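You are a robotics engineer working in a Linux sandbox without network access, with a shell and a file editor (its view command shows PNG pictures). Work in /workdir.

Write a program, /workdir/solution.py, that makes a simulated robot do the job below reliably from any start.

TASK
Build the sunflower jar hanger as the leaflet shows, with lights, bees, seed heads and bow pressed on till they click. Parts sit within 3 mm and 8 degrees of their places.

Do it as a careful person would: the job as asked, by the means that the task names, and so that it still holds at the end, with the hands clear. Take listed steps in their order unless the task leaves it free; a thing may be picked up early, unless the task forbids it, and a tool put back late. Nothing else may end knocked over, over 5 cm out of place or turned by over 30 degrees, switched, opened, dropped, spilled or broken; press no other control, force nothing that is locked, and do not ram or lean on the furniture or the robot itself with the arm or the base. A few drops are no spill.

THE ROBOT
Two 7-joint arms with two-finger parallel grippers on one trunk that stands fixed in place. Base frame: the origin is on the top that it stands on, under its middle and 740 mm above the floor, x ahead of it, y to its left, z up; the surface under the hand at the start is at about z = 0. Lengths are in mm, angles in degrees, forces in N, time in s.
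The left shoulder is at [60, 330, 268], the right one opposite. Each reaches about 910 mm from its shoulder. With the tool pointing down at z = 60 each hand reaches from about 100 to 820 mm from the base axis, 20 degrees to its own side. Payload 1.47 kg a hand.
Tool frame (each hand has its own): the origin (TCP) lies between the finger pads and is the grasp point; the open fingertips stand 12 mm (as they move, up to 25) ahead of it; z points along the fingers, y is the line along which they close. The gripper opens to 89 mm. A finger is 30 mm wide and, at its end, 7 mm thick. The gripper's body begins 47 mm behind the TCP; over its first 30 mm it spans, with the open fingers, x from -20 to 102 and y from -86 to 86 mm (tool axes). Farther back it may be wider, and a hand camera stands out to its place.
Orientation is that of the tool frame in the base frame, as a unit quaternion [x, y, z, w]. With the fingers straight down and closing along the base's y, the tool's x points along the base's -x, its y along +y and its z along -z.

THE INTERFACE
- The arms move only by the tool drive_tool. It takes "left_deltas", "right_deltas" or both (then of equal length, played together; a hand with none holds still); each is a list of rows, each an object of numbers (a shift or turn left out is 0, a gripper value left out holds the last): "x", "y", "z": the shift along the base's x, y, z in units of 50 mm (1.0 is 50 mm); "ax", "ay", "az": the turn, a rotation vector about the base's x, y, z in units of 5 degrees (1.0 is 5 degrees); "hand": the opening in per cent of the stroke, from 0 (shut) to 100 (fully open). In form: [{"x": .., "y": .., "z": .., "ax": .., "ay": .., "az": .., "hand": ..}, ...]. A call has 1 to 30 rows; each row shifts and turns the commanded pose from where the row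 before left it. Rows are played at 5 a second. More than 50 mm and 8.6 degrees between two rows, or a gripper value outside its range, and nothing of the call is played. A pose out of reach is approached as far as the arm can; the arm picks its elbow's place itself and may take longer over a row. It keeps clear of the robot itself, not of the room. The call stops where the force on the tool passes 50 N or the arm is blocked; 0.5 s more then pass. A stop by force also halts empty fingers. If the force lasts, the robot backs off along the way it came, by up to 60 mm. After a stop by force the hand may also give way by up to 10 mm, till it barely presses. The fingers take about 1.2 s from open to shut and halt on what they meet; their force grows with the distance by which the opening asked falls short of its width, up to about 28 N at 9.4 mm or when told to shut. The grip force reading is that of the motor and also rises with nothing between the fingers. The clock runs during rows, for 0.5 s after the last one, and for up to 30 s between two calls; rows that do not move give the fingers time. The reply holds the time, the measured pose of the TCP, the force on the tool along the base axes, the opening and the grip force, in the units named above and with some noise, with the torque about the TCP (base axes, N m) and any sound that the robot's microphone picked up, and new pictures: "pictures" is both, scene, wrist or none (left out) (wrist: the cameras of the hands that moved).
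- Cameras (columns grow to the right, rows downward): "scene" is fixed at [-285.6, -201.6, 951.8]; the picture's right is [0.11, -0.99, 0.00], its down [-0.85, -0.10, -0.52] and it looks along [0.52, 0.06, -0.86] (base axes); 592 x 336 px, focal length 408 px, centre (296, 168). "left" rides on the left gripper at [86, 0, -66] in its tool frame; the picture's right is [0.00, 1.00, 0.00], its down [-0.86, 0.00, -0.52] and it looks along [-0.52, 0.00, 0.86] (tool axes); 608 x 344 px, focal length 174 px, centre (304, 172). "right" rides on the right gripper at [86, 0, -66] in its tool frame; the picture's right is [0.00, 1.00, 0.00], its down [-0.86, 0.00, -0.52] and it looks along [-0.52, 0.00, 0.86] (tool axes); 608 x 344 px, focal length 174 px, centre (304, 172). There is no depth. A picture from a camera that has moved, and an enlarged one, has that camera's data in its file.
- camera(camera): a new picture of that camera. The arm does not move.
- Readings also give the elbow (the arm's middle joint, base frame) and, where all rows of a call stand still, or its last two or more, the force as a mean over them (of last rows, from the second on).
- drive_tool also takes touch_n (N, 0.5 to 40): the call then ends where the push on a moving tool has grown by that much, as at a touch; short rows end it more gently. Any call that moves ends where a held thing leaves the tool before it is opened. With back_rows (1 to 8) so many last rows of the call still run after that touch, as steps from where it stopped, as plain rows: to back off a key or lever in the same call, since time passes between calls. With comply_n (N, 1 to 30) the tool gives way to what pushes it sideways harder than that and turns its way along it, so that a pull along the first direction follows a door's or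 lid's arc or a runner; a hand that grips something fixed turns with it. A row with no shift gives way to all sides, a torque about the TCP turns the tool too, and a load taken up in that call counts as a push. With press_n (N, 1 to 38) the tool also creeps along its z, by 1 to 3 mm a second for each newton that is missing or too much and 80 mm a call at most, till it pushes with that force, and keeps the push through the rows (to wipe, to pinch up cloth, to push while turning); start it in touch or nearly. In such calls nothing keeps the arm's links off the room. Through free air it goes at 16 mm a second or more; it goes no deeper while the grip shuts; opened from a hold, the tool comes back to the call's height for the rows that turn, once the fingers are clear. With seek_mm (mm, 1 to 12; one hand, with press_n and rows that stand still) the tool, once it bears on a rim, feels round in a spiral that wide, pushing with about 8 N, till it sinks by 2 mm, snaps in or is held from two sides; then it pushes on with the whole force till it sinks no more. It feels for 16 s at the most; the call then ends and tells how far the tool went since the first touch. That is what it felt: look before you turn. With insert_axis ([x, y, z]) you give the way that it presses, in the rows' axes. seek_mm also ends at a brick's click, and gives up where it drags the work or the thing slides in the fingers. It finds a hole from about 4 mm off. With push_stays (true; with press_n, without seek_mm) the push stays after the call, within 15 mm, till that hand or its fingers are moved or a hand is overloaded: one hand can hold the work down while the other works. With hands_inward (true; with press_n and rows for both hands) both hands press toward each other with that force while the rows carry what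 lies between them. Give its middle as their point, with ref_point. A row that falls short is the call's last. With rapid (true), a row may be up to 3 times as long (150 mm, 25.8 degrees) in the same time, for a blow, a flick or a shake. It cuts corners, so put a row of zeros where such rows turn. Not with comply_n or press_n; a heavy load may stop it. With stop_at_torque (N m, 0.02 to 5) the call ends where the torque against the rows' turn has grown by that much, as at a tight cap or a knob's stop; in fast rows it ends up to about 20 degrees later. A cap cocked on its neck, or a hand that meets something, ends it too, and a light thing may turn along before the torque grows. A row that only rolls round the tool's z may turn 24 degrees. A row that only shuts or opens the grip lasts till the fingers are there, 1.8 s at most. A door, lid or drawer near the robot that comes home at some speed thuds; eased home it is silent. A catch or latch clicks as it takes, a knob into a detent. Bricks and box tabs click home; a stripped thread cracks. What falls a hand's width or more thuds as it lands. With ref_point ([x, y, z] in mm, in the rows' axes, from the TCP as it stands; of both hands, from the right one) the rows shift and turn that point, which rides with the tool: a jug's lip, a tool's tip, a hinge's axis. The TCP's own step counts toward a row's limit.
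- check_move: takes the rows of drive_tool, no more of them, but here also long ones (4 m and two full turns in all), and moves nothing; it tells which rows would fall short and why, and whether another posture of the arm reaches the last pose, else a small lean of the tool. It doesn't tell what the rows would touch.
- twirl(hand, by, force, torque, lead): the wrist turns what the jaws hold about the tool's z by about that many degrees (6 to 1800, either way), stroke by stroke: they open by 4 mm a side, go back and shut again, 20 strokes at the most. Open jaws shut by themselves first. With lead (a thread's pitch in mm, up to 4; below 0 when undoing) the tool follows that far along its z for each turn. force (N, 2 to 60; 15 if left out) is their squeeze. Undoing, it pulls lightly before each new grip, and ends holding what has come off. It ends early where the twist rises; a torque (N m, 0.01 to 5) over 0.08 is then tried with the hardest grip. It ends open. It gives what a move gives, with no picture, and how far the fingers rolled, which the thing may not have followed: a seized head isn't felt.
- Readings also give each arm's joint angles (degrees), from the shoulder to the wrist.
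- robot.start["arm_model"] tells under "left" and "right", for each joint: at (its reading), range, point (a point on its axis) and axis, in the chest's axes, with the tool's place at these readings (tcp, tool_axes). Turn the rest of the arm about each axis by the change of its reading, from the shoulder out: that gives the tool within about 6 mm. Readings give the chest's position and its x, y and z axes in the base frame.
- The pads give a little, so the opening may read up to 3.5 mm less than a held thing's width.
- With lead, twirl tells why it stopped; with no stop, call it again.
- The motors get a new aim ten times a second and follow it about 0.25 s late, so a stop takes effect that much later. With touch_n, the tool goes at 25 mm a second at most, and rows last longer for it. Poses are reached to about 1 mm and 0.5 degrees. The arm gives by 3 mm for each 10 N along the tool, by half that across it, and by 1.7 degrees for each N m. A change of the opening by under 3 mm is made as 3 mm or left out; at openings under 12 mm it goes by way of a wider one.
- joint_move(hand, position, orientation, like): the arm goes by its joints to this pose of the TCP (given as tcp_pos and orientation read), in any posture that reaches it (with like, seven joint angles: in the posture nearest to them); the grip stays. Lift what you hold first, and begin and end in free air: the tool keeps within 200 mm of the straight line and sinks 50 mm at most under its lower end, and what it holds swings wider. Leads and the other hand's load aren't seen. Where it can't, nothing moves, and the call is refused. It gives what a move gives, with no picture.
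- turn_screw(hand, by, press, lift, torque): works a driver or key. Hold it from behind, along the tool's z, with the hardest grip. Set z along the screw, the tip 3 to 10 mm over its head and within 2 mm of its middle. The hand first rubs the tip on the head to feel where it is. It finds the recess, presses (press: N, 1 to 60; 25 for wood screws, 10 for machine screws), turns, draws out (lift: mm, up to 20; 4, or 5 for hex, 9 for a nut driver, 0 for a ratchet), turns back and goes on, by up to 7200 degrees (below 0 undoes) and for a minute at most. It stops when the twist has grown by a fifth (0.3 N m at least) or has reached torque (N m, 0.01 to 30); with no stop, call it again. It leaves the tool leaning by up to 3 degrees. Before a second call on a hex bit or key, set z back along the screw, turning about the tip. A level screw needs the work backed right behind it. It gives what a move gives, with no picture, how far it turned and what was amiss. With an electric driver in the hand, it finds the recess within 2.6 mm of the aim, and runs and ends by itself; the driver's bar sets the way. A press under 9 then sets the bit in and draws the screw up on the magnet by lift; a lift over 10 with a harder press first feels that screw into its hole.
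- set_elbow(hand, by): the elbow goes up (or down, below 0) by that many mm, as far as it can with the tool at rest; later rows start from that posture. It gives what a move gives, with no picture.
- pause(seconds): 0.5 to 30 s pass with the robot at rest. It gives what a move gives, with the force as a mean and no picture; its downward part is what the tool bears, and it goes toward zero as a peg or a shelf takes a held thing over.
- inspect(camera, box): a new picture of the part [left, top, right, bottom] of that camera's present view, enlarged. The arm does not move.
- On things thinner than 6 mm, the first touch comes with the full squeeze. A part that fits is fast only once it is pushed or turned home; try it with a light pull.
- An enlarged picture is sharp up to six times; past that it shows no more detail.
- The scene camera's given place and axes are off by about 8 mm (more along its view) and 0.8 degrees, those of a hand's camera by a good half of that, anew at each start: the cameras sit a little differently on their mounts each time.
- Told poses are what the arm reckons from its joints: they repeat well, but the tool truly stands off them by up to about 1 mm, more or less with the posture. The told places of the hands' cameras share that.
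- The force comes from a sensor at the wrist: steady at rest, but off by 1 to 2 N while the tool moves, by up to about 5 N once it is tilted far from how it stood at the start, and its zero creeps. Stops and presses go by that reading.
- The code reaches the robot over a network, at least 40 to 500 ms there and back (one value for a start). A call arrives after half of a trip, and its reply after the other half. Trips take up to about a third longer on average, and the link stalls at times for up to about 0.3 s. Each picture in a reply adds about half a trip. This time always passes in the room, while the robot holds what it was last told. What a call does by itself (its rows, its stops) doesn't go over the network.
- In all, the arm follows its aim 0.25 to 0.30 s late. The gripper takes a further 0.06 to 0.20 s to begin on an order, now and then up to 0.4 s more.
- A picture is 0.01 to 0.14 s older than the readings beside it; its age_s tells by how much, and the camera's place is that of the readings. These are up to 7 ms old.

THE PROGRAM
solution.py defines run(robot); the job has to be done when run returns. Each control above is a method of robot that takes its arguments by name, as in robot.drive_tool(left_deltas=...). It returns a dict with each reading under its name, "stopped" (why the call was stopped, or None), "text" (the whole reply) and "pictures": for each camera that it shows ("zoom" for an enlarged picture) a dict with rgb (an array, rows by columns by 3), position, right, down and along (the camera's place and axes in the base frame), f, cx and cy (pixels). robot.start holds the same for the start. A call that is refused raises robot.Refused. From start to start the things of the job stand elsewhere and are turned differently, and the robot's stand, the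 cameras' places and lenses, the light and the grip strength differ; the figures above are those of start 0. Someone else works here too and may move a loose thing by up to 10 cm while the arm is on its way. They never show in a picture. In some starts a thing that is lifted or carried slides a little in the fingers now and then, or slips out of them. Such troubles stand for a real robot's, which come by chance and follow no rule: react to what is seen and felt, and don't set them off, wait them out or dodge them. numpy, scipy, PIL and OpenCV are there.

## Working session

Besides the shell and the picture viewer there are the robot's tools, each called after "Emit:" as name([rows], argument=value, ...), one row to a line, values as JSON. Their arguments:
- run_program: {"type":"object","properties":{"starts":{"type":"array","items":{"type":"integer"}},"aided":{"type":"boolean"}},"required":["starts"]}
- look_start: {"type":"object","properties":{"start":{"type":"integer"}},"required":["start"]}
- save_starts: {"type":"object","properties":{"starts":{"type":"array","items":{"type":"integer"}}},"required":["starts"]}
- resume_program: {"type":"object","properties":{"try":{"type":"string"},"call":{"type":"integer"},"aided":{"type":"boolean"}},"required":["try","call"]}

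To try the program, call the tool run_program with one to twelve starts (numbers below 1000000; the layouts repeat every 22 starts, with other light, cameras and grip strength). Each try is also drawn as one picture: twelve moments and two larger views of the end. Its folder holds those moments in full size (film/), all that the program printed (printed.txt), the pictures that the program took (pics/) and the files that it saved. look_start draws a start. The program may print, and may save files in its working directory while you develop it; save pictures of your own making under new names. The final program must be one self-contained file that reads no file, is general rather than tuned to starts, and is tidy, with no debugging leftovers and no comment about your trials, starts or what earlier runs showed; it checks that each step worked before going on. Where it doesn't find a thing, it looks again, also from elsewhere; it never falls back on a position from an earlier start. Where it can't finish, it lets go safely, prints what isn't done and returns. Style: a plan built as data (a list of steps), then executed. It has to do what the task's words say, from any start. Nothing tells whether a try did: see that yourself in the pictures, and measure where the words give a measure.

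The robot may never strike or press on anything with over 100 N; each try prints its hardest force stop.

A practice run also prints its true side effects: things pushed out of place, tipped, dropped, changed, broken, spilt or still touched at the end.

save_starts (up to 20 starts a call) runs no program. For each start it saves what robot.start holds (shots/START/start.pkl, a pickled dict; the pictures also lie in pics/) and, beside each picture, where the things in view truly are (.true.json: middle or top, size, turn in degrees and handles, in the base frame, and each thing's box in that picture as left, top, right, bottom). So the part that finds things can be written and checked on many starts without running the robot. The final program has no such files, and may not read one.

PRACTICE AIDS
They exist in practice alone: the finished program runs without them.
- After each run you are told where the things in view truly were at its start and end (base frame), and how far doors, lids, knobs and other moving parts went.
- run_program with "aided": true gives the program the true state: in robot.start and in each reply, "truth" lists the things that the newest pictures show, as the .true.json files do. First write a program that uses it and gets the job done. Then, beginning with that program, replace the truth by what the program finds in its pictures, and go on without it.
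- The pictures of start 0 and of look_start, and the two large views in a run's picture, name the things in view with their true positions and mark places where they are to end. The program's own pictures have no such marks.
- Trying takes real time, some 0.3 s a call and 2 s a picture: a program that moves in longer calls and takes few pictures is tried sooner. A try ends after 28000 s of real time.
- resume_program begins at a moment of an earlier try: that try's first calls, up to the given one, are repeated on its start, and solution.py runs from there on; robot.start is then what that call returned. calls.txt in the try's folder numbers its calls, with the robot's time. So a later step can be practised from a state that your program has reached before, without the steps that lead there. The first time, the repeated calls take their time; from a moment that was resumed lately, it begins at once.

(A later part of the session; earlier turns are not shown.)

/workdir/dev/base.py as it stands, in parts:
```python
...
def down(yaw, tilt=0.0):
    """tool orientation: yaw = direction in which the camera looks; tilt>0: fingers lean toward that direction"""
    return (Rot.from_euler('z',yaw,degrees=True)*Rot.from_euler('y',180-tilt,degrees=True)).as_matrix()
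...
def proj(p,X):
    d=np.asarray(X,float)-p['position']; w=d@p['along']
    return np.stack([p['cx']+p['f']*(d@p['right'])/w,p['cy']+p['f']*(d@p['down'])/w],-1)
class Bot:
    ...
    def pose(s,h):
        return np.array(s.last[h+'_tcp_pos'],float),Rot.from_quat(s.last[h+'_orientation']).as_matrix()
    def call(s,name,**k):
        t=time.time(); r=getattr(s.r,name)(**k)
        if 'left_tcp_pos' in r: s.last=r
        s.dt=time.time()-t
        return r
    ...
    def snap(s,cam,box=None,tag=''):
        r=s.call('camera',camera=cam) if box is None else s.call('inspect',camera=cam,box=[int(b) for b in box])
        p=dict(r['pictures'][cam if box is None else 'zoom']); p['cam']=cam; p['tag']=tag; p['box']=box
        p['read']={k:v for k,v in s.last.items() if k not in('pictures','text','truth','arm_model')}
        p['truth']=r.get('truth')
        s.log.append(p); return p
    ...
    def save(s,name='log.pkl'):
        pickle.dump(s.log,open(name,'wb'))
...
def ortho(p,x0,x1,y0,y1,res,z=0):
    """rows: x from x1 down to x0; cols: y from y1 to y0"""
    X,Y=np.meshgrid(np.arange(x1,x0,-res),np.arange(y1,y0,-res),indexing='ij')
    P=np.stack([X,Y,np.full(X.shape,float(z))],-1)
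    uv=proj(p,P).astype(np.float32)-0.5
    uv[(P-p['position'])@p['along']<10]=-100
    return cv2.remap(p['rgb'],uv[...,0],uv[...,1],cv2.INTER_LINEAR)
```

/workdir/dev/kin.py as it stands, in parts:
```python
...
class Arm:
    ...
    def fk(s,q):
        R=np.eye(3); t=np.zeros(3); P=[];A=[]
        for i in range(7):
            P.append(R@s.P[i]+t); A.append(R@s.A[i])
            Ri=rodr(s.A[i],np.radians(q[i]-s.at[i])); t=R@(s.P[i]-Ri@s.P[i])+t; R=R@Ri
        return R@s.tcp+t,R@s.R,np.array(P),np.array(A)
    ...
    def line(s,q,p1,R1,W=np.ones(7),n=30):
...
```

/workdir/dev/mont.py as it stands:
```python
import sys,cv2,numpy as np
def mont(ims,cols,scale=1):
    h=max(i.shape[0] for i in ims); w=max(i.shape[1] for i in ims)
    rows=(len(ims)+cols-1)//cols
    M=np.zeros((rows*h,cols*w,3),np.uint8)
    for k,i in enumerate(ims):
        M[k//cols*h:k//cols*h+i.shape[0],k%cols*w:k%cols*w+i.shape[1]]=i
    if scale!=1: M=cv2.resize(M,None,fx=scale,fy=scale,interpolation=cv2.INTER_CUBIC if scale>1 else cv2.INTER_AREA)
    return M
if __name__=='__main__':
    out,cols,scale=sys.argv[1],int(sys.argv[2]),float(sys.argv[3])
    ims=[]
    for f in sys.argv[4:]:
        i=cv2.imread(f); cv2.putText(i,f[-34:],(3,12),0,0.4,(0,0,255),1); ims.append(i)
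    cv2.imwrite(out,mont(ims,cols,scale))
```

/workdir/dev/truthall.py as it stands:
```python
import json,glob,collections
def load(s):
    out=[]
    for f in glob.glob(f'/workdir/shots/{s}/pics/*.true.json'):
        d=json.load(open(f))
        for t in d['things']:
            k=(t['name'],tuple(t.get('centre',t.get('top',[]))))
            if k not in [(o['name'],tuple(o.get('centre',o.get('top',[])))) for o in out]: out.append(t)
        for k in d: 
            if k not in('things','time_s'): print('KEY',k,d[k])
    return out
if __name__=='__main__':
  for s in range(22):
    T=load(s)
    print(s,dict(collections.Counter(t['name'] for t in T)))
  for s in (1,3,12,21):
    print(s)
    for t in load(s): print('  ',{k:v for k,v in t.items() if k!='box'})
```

```bash
cd /workdir; cat > dev/ba.py <<'E'
import sys; sys.path.insert(0,'/workdir/dev')
from base import *
from scipy.optimize import least_squares
np.set_printoptions(suppress=True,linewidth=200)
def camR(p): return np.array([p['right'],p['down'],p['along']]).T
def corrected(p,x):
    """x: rotvec(deg) and shift in the camera's own frame"""
    R=camR(p); u,s,vt=np.linalg.svd(R); R=u@vt
    R2=R@Rot.from_rotvec(x[:3],degrees=True).as_matrix()
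    return dict(p,position=p['position']+R@x[3:6],right=R2[:,0],down=R2[:,1],along=R2[:,2])
if __name__=='__main__':
    L=[p for p in pickle.load(open('runs/005_start0/log.pkl','rb')) if p['tag']=='board']
    views=[L[i:i+7] for i in range(0,len(L),7)]
    sift=cv2.SIFT_create(contrastThreshold=0.01)
    F=[]
    res=0.33; box=(60,500,-430,10)
    for vi,V in enumerate(views):
        for p in V[1:]:
            o=ortho(p,*box,res,z=12); g=cv2.cvtColor(o,cv2.COLOR_RGB2GRAY)
            m=(o[...,2].astype(int)-o[...,0]>15).astype(np.uint8); m=cv2.morphologyEx(m,cv2.MORPH_CLOSE,np.ones((7,7))); m=cv2.erode(m,np.ones((25,25)))
            k,d=sift.detectAndCompute(cv2.GaussianBlur(g,(0,0),0.8),m)
            if len(k)<3: continue
            xy=np.array([[box[1]-a.pt[1]*res,box[3]-a.pt[0]*res,12] for a in k])
            F.append((vi,p,xy,d,proj(p,xy)))
    M=[]
    for a in range(len(F)):
        for b in range(a):
            if F[a][0]==F[b][0]: continue
            mm=cv2.BFMatcher().knnMatch(F[a][3],F[b][3],k=2)
            I=np.array([(m.queryIdx,m.trainIdx) for m,n in mm if m.distance<0.65*n.distance and np.linalg.norm(F[a][2][m.queryIdx]-F[b][2][m.trainIdx])<8])
            if len(I)>4: M.append((a,b,I))
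    print(len(M),sum(len(m[2]) for m in M))
    def hits(p,uv,z,k1,df):
        n=(uv-[p['cx'],p['cy']])/p['f']*(1+df); n=n*(1+k1*(n**2).sum(1,keepdims=True))
        d=p['along']+n[:,:1]*p['right']+n[:,1:]*p['down']; return (p['position']+d*((z-p['position'][2])/d[:,2:]))[:,:2]
    def resid(x,free):
        H=[]
        for f in F:
            p=corrected(f[1],x)
            if free&2: p['position']=p['position']+x[9+3*f[0]:12+3*f[0]]
            H.append(hits(p,f[4],x[6],x[7]*(free&1),x[8]*(free&1)))
        return np.r_[np.concatenate([(H[a][I[:,0]]-H[b][I[:,1]]).ravel() for a,b,I in M]),x[9:]*0.7,x[7:9]*1e-3]
    for free in (0,1,2,3):
        x0=np.zeros(9+24); x0[6]=12
        r=least_squares(resid,x0,args=(free,),loss='soft_l1',f_scale=0.2)
        print(free,r.x[:9].round(4),np.median(np.abs(r.fun)))
        if free&2: print(r.x[9:].reshape(-1,3).round(2).tolist())
        if free==2: np.save('dev/ba0.npy',r.x)
E
python3 dev/ba.py
```

```text
632 18392
0 [ 0.0043 -0.1418  0.2417 -0.5178 -1.0288  2.2858 11.4589  0.      0.    ] 0.1503786656585362
1 [ 0.0238 -0.1378  0.2343 -0.5354 -0.9355  1.8961 11.5046 -0.0039  0.0011] 0.14983223257910083
2 [-18.04   -46.3093 131.3686   1.5553  20.0171 180.6325  66.8346   0.      -0.    ] 0.009478216340752965
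[[-7.03, 4.97, 0.41], [-0.54, 0.24, 25.59], [-1.83, -7.11, 25.33], [11.82, 1.93, -0.67], [0.21, -5.81, -1.22], [3.78, 2.65, 25.02], [-0.29, -10.14, -0.71], [3.24, -0.23, -29.85]]
3 [ 1.0771 -1.3582 -9.727   4.4719  3.4149 65.5356 17.5782 -0.1728 -0.9999] 0.012595151397690074
[[-1.27, 1.24, -0.07], [-0.19, 0.01, -0.08], [-0.03, -2.19, -0.01], [0.06, 1.53, 0.16], [0.34, -0.09, 0.06], [-0.17, 0.1, -0.07], [0.16, -0.43, 0.04], [0.26, -0.06, -0.0]]
```

```bash
cd /workdir; python3 - <<'E'
import re
s=open('dev/ba.py').read()
s=s[:s.index('    def resid')]+'''    def resid(x,free):
        H=[];P=[]
        for f in F:
            p=corrected(f[1],x)
            if free&2: p['position']=p['position']+x[9+3*f[0]:12+3*f[0]]
            H.append(hits(p,f[4],x[6],0,x[8]*(free&1))); P.append(dict(p,f=p['f']/(1+x[8]*(free&1))))
        return np.r_[np.concatenate([((proj(P[b],np.c_[H[a][I[:,0]],np.full(len(I),x[6])])-F[b][4][I[:,1]])/3).ravel() for a,b,I in M]),x[9:]*1.5,x[7:9]*1e-3]
    for free in (0,2,3):
        x0=np.zeros(9+24); x0[6]=12
        r=least_squares(resid,x0,args=(free,),loss='soft_l1',f_scale=0.2)
        print(free,r.x[:9].round(4),np.median(np.abs(r.fun)))
        if free&2: print(r.x[9:].reshape(-1,3).round(2).tolist())
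        if free==2: np.save('dev/ba0.npy',r.x)
    for V in views[:3]:
        print([ (np.round(p['position']-V[0]['position'],2).tolist()) for p in V[1:]])
'''
open('dev/ba.py','w').write(s)
E
python3 dev/ba.py
```

```text
632 18392
0 [ 0.01   -0.1346  0.2418 -0.5359 -1.013   2.2634 11.454   0.      0.    ] 0.12600425783190872
2 [-0.0422 -0.156   0.2117 -0.4083 -1.2812  2.158  11.2841  0.     -0.    ] 0.08015115700288789
[[-0.04, -0.08, -0.19], [0.06, 0.14, -0.06], [0.09, -0.05, 0.21], [-0.09, -0.16, 0.15], [0.03, 0.1, 0.18], [-0.01, -0.07, -0.13], [-0.11, 0.05, -0.38], [0.05, 0.07, 0.07]]
3 [-0.0518 -0.1581  0.2126 -0.3986 -1.3265  2.2183 11.2532  0.     -0.0009] 0.07995878582689878
[[-0.04, -0.09, -0.19], [0.06, 0.14, -0.06], [0.09, -0.05, 0.21], [-0.09, -0.16, 0.14], [0.03, 0.1, 0.18], [-0.01, -0.07, -0.12], [-0.11, 0.04, -0.39], [0.05, 0.07, 0.07]]
[[0.0, 0.0, 0.1], [0.1, 0.0, 0.1], [0.1, 0.0, 0.1], [0.0, 0.0, 0.0], [0.0, 0.0, 0.0], [0.0, 0.0, 0.0]]
[[0.1, 0.0, 0.1], [0.1, 0.0, 0.1], [0.1, 0.0, 0.1], [0.1, 0.0, 0.1], [0.1, 0.0, 0.1], [0.1, 0.0, 0.1]]
[[0.0, 0.0, 0.0], [0.0, 0.0, 0.0], [0.0, 0.0, 0.0], [0.0, 0.0, 0.0], [0.0, 0.0, 0.0], [0.0, 0.0, 0.0]]
```

```bash
cd /workdir; cat > dev/boardtop.py <<'E'
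import sys; sys.path.insert(0,'/workdir/dev')
from ba import *
L=[p for p in pickle.load(open('runs/005_start0/log.pkl','rb')) if p['tag']=='board']
x=np.load('dev/ba0.npy'); views=[]
for i in range(0,len(L),7):
    V=[corrected(p,x) for p in L[i:i+7]]
    for p in V: p['position']=p['position']+x[9+3*(i//7):12+3*(i//7)]
    views.append(V)
Z=x[6]
def frame(o,a):
    a=np.radians(a); return np.array([o[0],o[1],0.]),np.array([[np.cos(a),-np.sin(a),0],[np.sin(a),np.cos(a),0],[0,0,1]])
def top(V,fr,z,xr,yr,res):
    X,Y=np.meshgrid(np.arange(xr[0],xr[1],res),np.arange(yr[1],yr[0],-res))
    P=np.stack([X,Y,np.full(X.shape,float(z))],-1)@fr[1].T+fr[0]
    out=None
    for p in V:
        uv=proj(p,P).astype(np.float32)-0.5
        im=cv2.remap(p['rgb'],uv[...,0],uv[...,1],cv2.INTER_CUBIC)
        ok=(uv[...,0]>2)&(uv[...,0]<605)&(uv[...,1]>2)&(uv[...,1]<341)
        if out is None: out=im
        else: out[ok]=im[ok]
    return out
if __name__=='__main__':
    fr=frame([281,-212],-131)
    im=top(views[0],fr,Z,(-180,180),(-115,115),0.2)[...,::-1].copy()
    for g in range(-160,180,20): cv2.putText(im,str(g),(int((g+180)*5)-10,14),0,0.45,(0,0,255),1); cv2.line(im,(int((g+180)*5),18),(int((g+180)*5),30),(0,0,255))
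    for g in range(-100,110,20): cv2.putText(im,str(g),(14,int((115-g)*5)+4),0,0.45,(0,0,255),1); cv2.line(im,(0,int((115-g)*5)),(10,int((115-g)*5)),(0,0,255))
    cv2.imwrite('v/a.png',im)
E
python3 dev/boardtop.py
```

```text
(no output)
```

View /workdir/v/a.png

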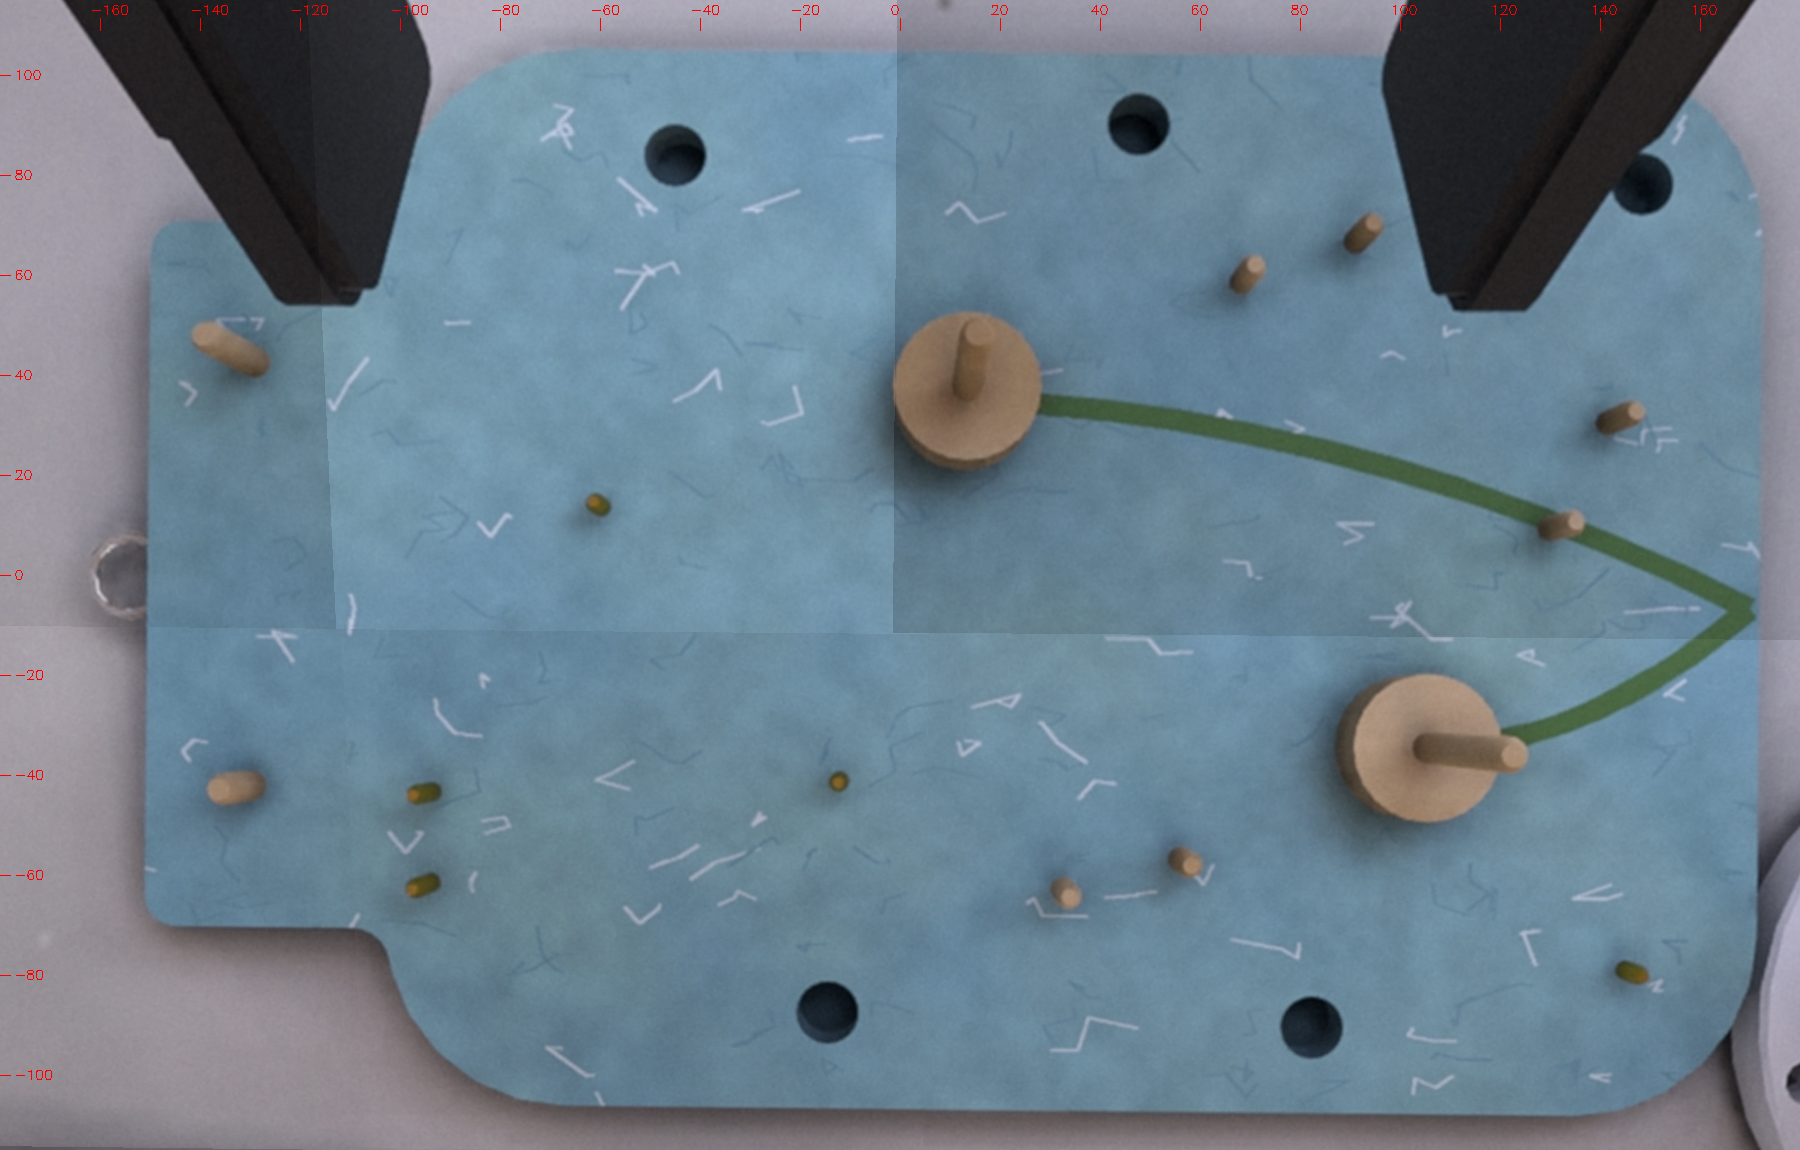

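```bash
cd /workdir; cat > solution.py <<'E'
import sys,os; sys.path.insert(0,'/workdir/dev')
from base import *
from kin import *
np.set_printoptions(suppress=True,linewidth=200)
def run(robot):
    b=Bot(robot); h='right'
    A=Arm(robot.start['arm_model'][h],np.array([0,0,268.]))
    def jm(p,R,like=None):
        t=b.last['t']
        try:
            k={} if like is None else dict(like=[float(a) for a in like])
            r=b.call('joint_move',hand=h,position=[float(a) for a in p],orientation=Rot.from_matrix(R).as_quat().tolist(),**k)
            print('JM',p,(b.pose(h)[0]-p).round(1),like if like is None else np.round(like),r[h+'_joint angles'],'dt %.1f real %.1f'%(r['t']-t,b.dt),r['stopped'],[l for l in r['text'].split('\n') if not l.startswith(('left','right','chest','t:'))])
        except robot.Refused as e: print('REF',p,e,'real %.1f'%b.dt)
    def ik(p,R,q3=0):
        az=np.degrees(np.arctan2(p[1]+330,p[0]-60)); yaw=np.degrees(np.arctan2(-R[1,0],-R[0,0]))
        q=np.array([az,-10,q3,120,0,70,0.]); 
        q[6]=(yaw-az+360)%360-180
        pp,RR,_,_=A.fk(q)
        return A.line(q,np.array(p,float),R)
    for p,yaw in [([400,-400,150],40),([400,-400,150],150),([400,-400,150],-60),([400,-400,150],-150),([300,-100,100],90),([560,-160,60],90),([720,-500,100],90),([450,-600,80],90),([500,100,100],90),([650,-500,80],90)]:
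        q=ik(p,down(yaw)); jm(np.array(p),down(yaw),q)
    p=np.array([150,-120,60.]); jm(p,down(90),ik(p,down(90)))
    def dr(rows,**k):
        t=b.last['t']; r=b.call('drive_tool',right_deltas=rows,**k); print(b.pose(h)[0],r[h+'_orientation'],r[h+'_wrist_force'],r[h+'_grip_width'],r[h+'_grip_force'],'dt %.1f'%(r['t']-t),r['stopped']); return r
    dr([{}]); dr([{}]*3)
    for i in range(5): dr([dict(x=0.3/50)])
    for i in range(5): dr([dict(x=-0.3/50)])
    for i in range(3): dr([dict(y=0.3/50)])
    for o in (100,70,50,30,15,0):
        dr([dict(hand=o)]); b.snap(h,[204,190,404,303],'fing'); b.snap(h,None,'fing')
        z=b.pose(h)[0][2]
        dr([dict(z=(32-z)/50)])
        dr([dict(z=-1/50)]*25,touch_n=3); dr([{}]*2)
        dr([dict(z=0.4)])
    print(robot.check_move(right_deltas=[dict(x=20)])['text'])
    b.save()
E
```

```text
(no output)
```

Emit:
run_program(starts=[1], aided=true)

```text
start 1: the program ran to its end; ended at 94 s after 69 calls; force stops 4, the hardest at 86 N; side effects: none; picture: runs/006_start1/film.png
truly, at the start (base frame, mm): jar shaped board middle [287.0, -195.0, 27.0], turned -94.0 degrees; wooden leaf middle [579.0, -492.0, 5.0], turned 87.0 degrees; wooden leaf middle [360.0, -567.0, 5.0], turned 175.0 degrees; wooden leaf middle [607.0, -681.0, 5.0], turned -30.0 degrees; large orange petal ring middle [190.0, -546.0, 6.0], turned -101.0 degrees; large yellow petal ring middle [470.0, -547.0, 6.0], turned -93.0 degrees; small orange petal ring middle [327.0, -694.0, 6.0], turned 91.0 degrees; small yellow petal ring middle [679.0, -507.0, 6.0], turned 163.0 degrees; raffia band middle [266.0, 64.0, 6.0], turned -93.0 degrees; welcome plate middle [457.0, 156.0, 5.0], turned -179.0 degrees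; peg light middle [453.0, 276.0, 6.0], turned 34.0 degrees; peg light middle [209.0, 100.0, 6.0], turned 100.0 degrees; peg light middle [524.0, 230.0, 6.0], turned 59.0 degrees; peg light middle [573.0, 127.0, 6.0], turned 148.0 degrees; peg light middle [317.0, 209.0, 6.0], turned 116.0 degrees; resin bee middle [578.0, 215.0, 7.0], turned -160.0 degrees
truly, at the end (base frame, mm): jar shaped board middle [287.0, -195.0, 27.0], turned -94.0 degrees; wooden leaf middle [579.0, -492.0, 5.0], turned 87.0 degrees; wooden leaf middle [607.0, -681.0, 5.0], turned -30.0 degrees; large orange petal ring middle [190.0, -546.0, 6.0], turned -101.0 degrees; large yellow petal ring middle [470.0, -547.0, 6.0], turned -93.0 degrees; small yellow petal ring middle [679.0, -507.0, 6.0], turned 163.0 degrees; raffia band middle [266.0, 64.0, 6.0], turned -93.0 degrees; welcome plate middle [457.0, 156.0, 5.0], turned -179.0 degrees; peg light middle [453.0, 276.0, 6.0], turned 34.0 degrees; peg light middle [209.0, 100.0, 6.0], turned 100.0 degrees; peg light middle [524.0, 230.0, 6.0], turned 59.0 degrees; peg light middle [573.0, 127.0, 6.0], turned 148.0 degrees; peg light middle [317.0, 209.0, 6.0], turned 116.0 degrees; resin bee middle [578.0, 215.0, 7.0], turned -160.0 degrees; resin bee middle [446.0, 32.0, 7.0], turned 21.0 degrees; resin bee middle [451.0, -13.0, 7.0], turned 177.0 degrees
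8] [-0.707, 0.708, 0.001, 0.0] [0.2, -0.4, 0.3] 44.8 0.0 dt 1.7 None
[ 149.9 -119.    23.5] [-0.707, 0.708, 0.001, 0.001] [-0.1, 0.0, 0.9] 44.8 0.0 dt 2.7 stopped in row 10 (right hand): the force on the tool changed by as much as was asked; the commanded pose now lies on the row's line, as far along as the tool got
[ 149.9 -119.    23.5] [-0.707, 0.708, 0.001, 0.0] [0.0, 0.1, 0.6] 44.8 0.4 dt 1.2 None
[ 150.  -118.9   44.2] [0.707, -0.707, -0.001, -0.001] [0.0, -0.1, 0.1] 44.8 0.0 dt 1.0 None
[ 150.  -118.9   43.9] [-0.707, 0.708, 0.001, 0.0] [-0.1, -0.1, 0.1] 26.9 0.0 dt 1.3 None
[ 150.  -118.9   31.9] [-0.707, 0.708, 0.001, 0.0] [0.0, -0.2, 0.2] 26.9 0.1 dt 1.6 None
[ 149.6 -119.    25. ] [-0.707, 0.708, 0.001, 0.0] [-0.1, 0.0, 0.2] 26.9 0.1 dt 2.4 stopped in row 8 (right hand): the force on the tool changed by as much as was asked; the commanded pose now lies on the row's line, as far along as the tool got
[ 149.6 -119.    25. ] [-0.707, 0.708, 0.001, 0.0] [-0.1, -0.1, 0.2] 26.9 0.1 dt 1.1 None
[ 149.9 -119.1   44.6] [0.707, -0.707, -0.001, -0.001] [0.1, -0.1, 0.2] 26.9 0.0 dt 1.0 None
[ 150.  -119.2   44.4] [-0.707, 0.708, 0.001, 0.0] [0.0, -0.4, 0.2] 12.9 0.1 dt 1.3 None
[ 150.3 -118.9   33. ] [0.707, -0.707, -0.001, 0.0] [0.0, -0.3, 0.3] 12.9 0.1 dt 1.6 None
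[ 149.8 -119.    25.2] [-0.707, 0.708, 0.001, 0.001] [-0.2, 0.1, 0.6] 12.9 0.0 dt 2.6 stopped in row 10 (right hand): the force on the tool changed by as much as was asked; the commanded pose now lies on the row's line, as far along as the tool got
[ 149.7 -119.1   25.2] [-0.707, 0.708, 0.001, 0.0] [0.1, 0.0, 0.6] 12.9 0.3 dt 1.2 None
[ 149.8 -119.1   45. ] [0.707, -0.707, -0.002, -0.001] [-0.1, -0.1, -0.1] 12.9 0.0 dt 0.9 None
[ 149.9 -119.    45.1] [-0.707, 0.708, 0.001, 0.0] [-0.1, -0.1, 0.1] 0.0 22.7 dt 1.4 None
[ 150.2 -119.1   32. ] [-0.707, 0.708, 0.001, 0.0] [0.0, -0.2, 0.1] 0.0 22.5 dt 1.6 None
[ 150.  -119.1   24.3] [-0.707, 0.708, 0.001, 0.0] [-0.2, 0.1, 0.9] 0.0 22.4 dt 2.6 stopped in row 10 (right hand): the force on the tool changed by as much as was asked; the commanded pose now lies on the row's line, as far along as the tool got
[ 149.9 -119.2   24.3] [0.707, -0.707, -0.001, 0.0] [0.0, -0.3, 0.4] 0.0 22.9 dt 1.2 None
[ 149.4 -119.1   44.2] [0.707, -0.707, -0.002, -0.001] [-0.3, -0.3, -0.1] 0.0 22.1 dt 0.9 None
right hand would fall short: row 1 (row 1: joint 7 at its end (1 is at the shoulder); short by 830.0 mm and 1.0 degrees; no clear posture reaches the last pose from here)
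```

```bash
cd /workdir; cut -c1-330 runs/006_start1/printed.txt | head -34
```

```text
JM [ 400 -400  150] [-0.1  0.2 -0.3] [  -0.  -18.  -11.  149.   -4.   49. -228.] [81.5, -92.1, -66.5, 141.0, -72.5, 106.1, -175.5] dt 4.5 real 2.6 None []
JM [ 400 -400  150] [ 0.  -0.2  0.1] [-16. -18.   4. 149.   2.  49.  17.] [-15.1, -17.5, 3.3, 148.5, 1.4, 49.0, 17.3] dt 4.7 real 2.7 None []
JM [ 400 -400  150] [-0.2 -0.2 -0.3] [-22. -18.  10. 149.   4.  49. 225.] [-100.2, -80.9, 68.6, 141.7, 67.5, 95.7, 175.4] dt 4.0 real 2.4 None []
JM [ 400 -400  150] [-0.6  0.5 -0.5] [ -3. -18.  -9. 149.  -4.  49. -39.] [-3.0, -17.8, -8.6, 148.7, -3.5, 48.9, -38.9] dt 5.2 real 3.1 None []
JM [ 300 -100  100] [ 0.2  0.  -0.1] [  54.  -14.  -10.  155.   -4.   39. -223.] [126.3, -73.7, -76.6, 148.1, -70.0, 83.2, -174.9] dt 3.5 real 2.3 None []
JM [ 560 -160   60] [26.5  5.1 63.9] [  13.   24.    6.  115.   -4.   41. -249.] [51.0, 53.2, -62.1, 81.3, -124.4, -61.9, -111.9] dt 3.8 real 2.4 stopped (right hand): the force on the tool passed its limit at 52 N (the readings are from after the stop); the commanded pose is now the measured one ['stops so far: 1, the hardest a
JM [ 720 -500  100] [-101.8  359.7   35.9] [ -7.  52. -12.  62.  10.  67.  71.] [48.3, 47.9, -57.8, 86.1, -116.1, -53.5, -100.9] dt 1.7 real 1.6 stopped (right hand): the force on the tool passed its limit at 54 N (the readings are from after the stop); the commanded pose is now the measured one ['stops so far: 2, the hardest at
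JM [ 450 -600   80] [185.  471.6  68.8] [-34.  14.  -0. 127.   0.  40.  55.] [49.9, 40.7, -54.6, 95.6, -109.2, -41.5, -92.9] dt 1.5 real 1.3 stopped (right hand): the force on the tool passed its limit at 86 N (the readings are from after the stop); the commanded pose is now the measured one ['stops so far: 3, the hardest at 86 
REF [500 100 100] it found no way there; nothing moved real 1.3
JM [ 650 -500   80] [ -1.1 376.9  76. ] [ -8.  37. -10.  90.   8.  53.  69.] [49.3, 37.3, -51.5, 99.6, -103.7, -34.3, -86.9] dt 1.7 real 1.2 stopped (right hand): the force on the tool passed its limit at 66 N (the readings are from after the stop); the commanded pose is now the measured one ['stops so far: 4, the hardest at 86 
JM [ 150. -120.   60.] [ 0.3  0.4 -0.2] [  72.  -31.   -7.  176.   -7.   34. -199.] [100.9, -38.1, -46.9, 174.0, -41.7, 42.2, -175.6] dt 3.4 real 2.2 None ['stops so far: 4, the hardest at 86 N']
[ 150.2 -120.    59.9] [-0.707, 0.708, 0.002, 0.001] [0.1, -0.1, -0.1] 83.3 0.0 dt 1.8 None
[ 150.2 -120.1   59.9] [-0.707, 0.708, 0.002, 0.001] [0.2, -0.1, -0.1] 83.3 0.0 dt 1.3 None
[ 150.3 -120.    59.8] [-0.707, 0.708, 0.001, 0.0] [0.2, -0.1, -0.2] 83.3 0.0 dt 1.0 None
[ 150.2 -120.2   59.7] [-0.707, 0.708, 0.001, 0.0] [0.1, -0.1, -0.2] 83.3 0.0 dt 0.9 None
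[ 150.2 -119.8   60. ] [-0.707, 0.708, 0.002, 0.001] [0.0, -0.2, -0.2] 83.3 0.0 dt 1.0 None
[ 151.1 -119.8   60.5] [-0.707, 0.708, 0.001, 0.0] [0.3, -0.2, 0.0] 83.3 0.0 dt 0.9 None
[ 151.3 -119.9   59.9] [-0.707, 0.708, 0.001, 0.0] [0.0, -0.4, -0.1] 83.3 0.2 dt 1.0 None
[ 151.3 -120.    59.8] [-0.707, 0.708, 0.001, -0.001] [0.1, -0.1, 0.0] 83.3 0.0 dt 0.9 None
[ 151.3 -119.8   60. ] [-0.707, 0.708, 0.001, 0.0] [0.1, 0.0, -0.2] 83.3 0.0 dt 0.9 None
[ 150.2 -119.8   59.8] [0.707, -0.707, -0.001, 0.0] [0.2, -0.1, 0.0] 83.3 0.1 dt 1.0 None
[ 150.2 -119.8   59.9] [-0.707, 0.708, 0.001, 0.0] [0.2, -0.1, 0.0] 83.3 0.1 dt 0.9 None
[ 150.2 -119.8   59.9] [-0.707, 0.708, 0.001, 0.0] [0.2, -0.1, 0.0] 83.3 0.1 dt 1.0 None
[ 150.2 -119.8   59.9] [-0.707, 0.708, 0.001, 0.0] [0.2, -0.1, 0.1] 83.3 0.1 dt 0.9 None
[ 150.2 -119.8   59.9] [-0.707, 0.708, 0.001, 0.0] [0.2, 0.0, -0.1] 83.3 0.1 dt 1.0 None
[ 150.2 -119.8   59.9] [-0.707, 0.708, 0.001, 0.0] [0.2, -0.1, -0.1] 83.3 0.0 dt 0.9 None
[ 150.5 -118.7   59.6] [-0.707, 0.708, 0.001, 0.0] [0.1, -0.4, 0.2] 88.9 0.1 dt 1.2 None
[ 150.4 -119.3   32.2] [-0.707, 0.708, 0.001, -0.001] [0.0, -0.5, 0.1] 88.9 0.0 dt 1.6 None
[ 150.1 -119.1   24.1] [-0.707, 0.708, 0.001, 0.001] [0.2, -0.3, 0.5] 88.9 0.0 dt 2.8 stopped in row 10 (right hand): the force on the tool changed by as much as was asked; the commanded pose now lies on the row's line, as far along as the tool got
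[ 150.1 -119.1   24.1] [-0.707, 0.708, 0.001, 0.001] [0.1, -0.4, 0.7] 88.9 0.0 dt 1.1 None
[ 150.3 -119.2   43.9] [0.707, -0.707, -0.001, -0.001] [0.2, -0.2, -0.1] 88.9 0.1 dt 0.9 None
[ 150.2 -119.3   43.8] [-0.707, 0.708, 0.001, 0.0] [0.1, -0.2, 0.1] 61.9 0.0 dt 1.6 None
[ 150.1 -119.3   32.5] [-0.707, 0.708, 0.0, 0.0] [-0.2, -0.1, 0.8] 61.9 0.4 dt 1.6 None
[ 149.9 -119.4   32.5] [-0.707, 0.708, 0.001, 0.001] [0.0, -0.2, 0.1] 61.9 0.0 dt 1.2 stopped in row 2 (right hand): the force on the tool changed by as much as was asked; the commanded pose now lies on the row's line, as far along as the tool got
```

```bash
cd /workdir
python3 - <<'E'
import sys; sys.path.insert(0,'/workdir/dev')
from ba import *
x=np.load('dev/ba0.npy')
L=pickle.load(open('runs/004_start0/log.pkl','rb')); ref=corrected(L[0],x)
uv=np.array([(153,1054),(1374,1043),(1406,143),(100,152)],float)+[700,250]
uv=np.array([608,344])-uv/5
def corners(v):
    a=np.radians(v[2]); n=np.array([np.cos(a),np.sin(a),0]); r=np.array([np.sin(a),-np.cos(a),0]); t=np.radians(v[3]); up=n*np.sin(t)+np.array([0,0,np.cos(t)])
    o=np.array([v[0],v[1],0.5])
    return np.array([o-r*v[4]/2,o+r*v[4]/2,o+r*v[4]/2+up*v[5],o-r*v[4]/2+up*v[5]]),o,r,up
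r=least_squares(lambda v:(proj(ref,corners(v)[0])-uv).ravel(),[533,-62,45,20,420,297]); print(r.x,r.fun.round(2))
C,o,rr,up=corners(r.x)
ims=[]
from mont import mont
def frame_top(p,o,a,res=2.0):
    n=np.array([np.cos(a),np.sin(a),0]); l=np.array([-np.sin(a),np.cos(a),0])
    X,Y=np.meshgrid(np.arange(400,-700,-res),np.arange(800,-900,-res),indexing='ij')
    P=o*[1,1,0]+X[...,None]*n+Y[...,None]*l; q=proj(p,P).astype(np.float32)-.5; q[(P-p['position'])@p['along']<10]=-100
    im=cv2.remap(p['rgb'],q[...,0],q[...,1],cv2.INTER_LINEAR)[...,::-1].copy()
    for g in range(-800,801,100): cv2.putText(im,str(g),(int((800-g)/res)-12,10),0,0.35,(0,0,255)); cv2.line(im,(int((800-g)/res),12),(int((800-g)/res),20),(0,0,255))
    for g in range(-600,400,100): cv2.putText(im,'-- %d'%g,(0,int((400-g)/res)+3),0,0.35,(0,0,255))
    return im
L5=pickle.load(open('runs/005_start0/log.pkl','rb'))
S=pickle.load(open('shots/0/start.pkl','rb'))
a=np.radians(r.x[2])
ims=[frame_top(S['pictures']['scene'],o,a),frame_top(corrected(S['pictures']['right'],x),o,a),frame_top(S['pictures']['left'],o,a),frame_top(ref,o,a)]
cv2.imwrite('v/a.png',mont(ims,2))
E
```

```text
[522.19208064 -47.04432151  45.04248357  30.26775607 427.71904427 305.84890208] [ 0.05 -0.11  0.07  0.11 -0.06 -0.49 -0.05  0.49]
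```

View /workdir/v/a.png

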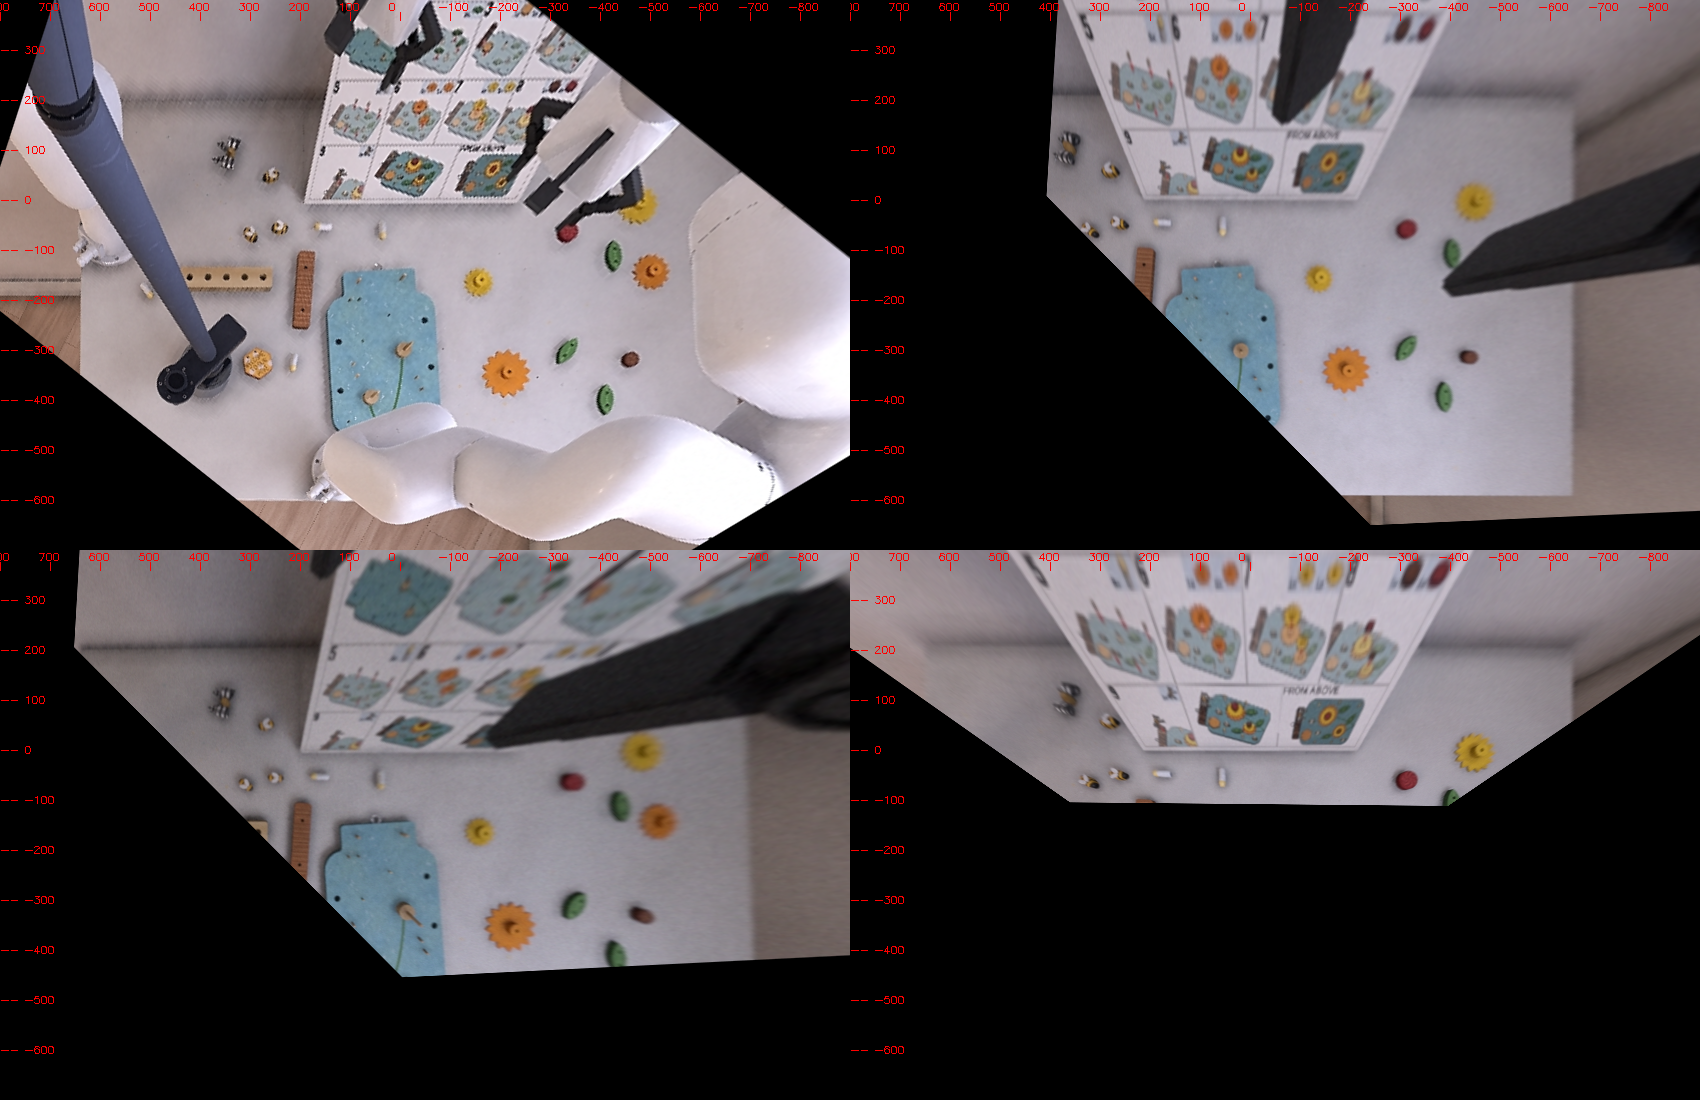

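```bash
cd /workdir; python3 - <<'E'
import sys; sys.path.insert(0,'/workdir/dev')
from ba import *
from truthall import load
from mont import mont
for s in range(22):
    T=load(s)
    print(s,T[0]['centre'],T[0]['yaw'],[(t['name'],t['centre'],t['tilt']) for t in T if t['foot_top_z'][0]>1 or t['tilt'] not in(0,89)])
ims=[]
for s,box in [(21,(300,0,460,240)),(18,(380,0,592,200)),(12,(290,0,592,336)),(3,(60,0,260,130)),(2,(140,240,260,320)),(7,(120,120,240,200))]:
    im=pickle.load(open(f'shots/{s}/start.pkl','rb'))['pictures']['scene']['rgb'][box[1]:box[3],box[0]:box[2],::-1]
    k=min(560/im.shape[1],500/im.shape[0]); ims.append(cv2.resize(im,None,fx=k,fy=k,interpolation=cv2.INTER_CUBIC))
cv2.imwrite('v/a.png',mont(ims,3))
P={s:pickle.load(open(f'shots/{s}/start.pkl','rb'))['pictures']['scene'] for s in range(22)}
print('floor edge right', [hit(P[s],*uv,z=-740).round() for s,uv in [(7,(500,235)),(7,(585,300)),(13,(500,265)),(13,(585,325)),(0,(520,215)),(0,(588,268))]])
def tri(obs):
    A=0;b=0
    for s,uv in obs:
        d=ray(P[s],*uv); d/=np.linalg.norm(d); M=np.eye(3)-np.outer(d,d); A=A+M; b=b+M@P[s]['position']
    return np.linalg.solve(A,b).round()
print('bracket front',tri([(0,(231,220)),(12,(328,267)),(4,(262,216)),(3,(167,70))]))
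print('bracket joint',tri([(0,(216,287)),(12,(372,318)),(4,(276,261)),(3,(123,66)),(18,(476,162))]))
print('pole foot',tri([(0,(224,251)),(12,(345,290)),(4,(269,238)),(3,(145,66)),(18,(455,148))]))
print('pole mid',tri([(0,(35,170)),(12,(572,200)),(4,(276,70))]))
E
```

```text
0 [281.0, -212.0, 27.0] -131.0 []
1 [287.0, -195.0, 27.0] -94.0 []
2 [339.0, -184.0, 27.0] -90.0 [('peg light', [232.0, 127.0, 15.0], 90)]
3 [364.0, -181.0, 27.0] -45.0 []
4 [377.0, -175.0, 27.0] -45.0 []
5 [362.0, -189.0, 27.0] -90.0 []
6 [361.0, -200.0, 27.0] -91.0 [('peg light', [557.0, 84.0, 15.0], 89)]
7 [348.0, -193.0, 27.0] -90.0 [('peg light', [516.0, 278.0, 15.0], 89)]
8 [322.0, -145.0, 27.0] -177.0 []
9 [384.0, -215.0, 27.0] -81.0 []
10 [279.0, -208.0, 27.0] -95.0 []
11 [285.0, -238.0, 27.0] -89.0 []
12 [253.0, -134.0, 27.0] 179.0 []
13 [343.0, -191.0, 27.0] -90.0 []
14 [341.0, -189.0, 27.0] -89.0 []
15 [348.0, -207.0, 27.0] -89.0 []
16 [321.0, -202.0, 27.0] 88.0 []
17 [343.0, -191.0, 27.0] -90.0 []
18 [316.0, 270.0, 27.0] -174.0 [('peg light', [222.0, 519.0, 15.0], 89)]
19 [326.0, -197.0, 27.0] -92.0 []
20 [295.0, -167.0, 27.0] 174.0 []
21 [356.0, -209.0, 27.0] -91.0 []
floor edge right [array([ -186., -1286.,  -740.]), array([ -620., -1471.,  -740.]), array([ -112., -1191.,  -740.]), array([ -472., -1406.,  -740.]), array([  601., -1121.,  -740.]), array([  383., -1365.,  -740.])]
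bracket front [ 66.  -6. 111.]
bracket joint [-83.  -2. 107.]
pole foot [ -9.  -3. 113.]
pole mid [-161.   -6.  714.]
```

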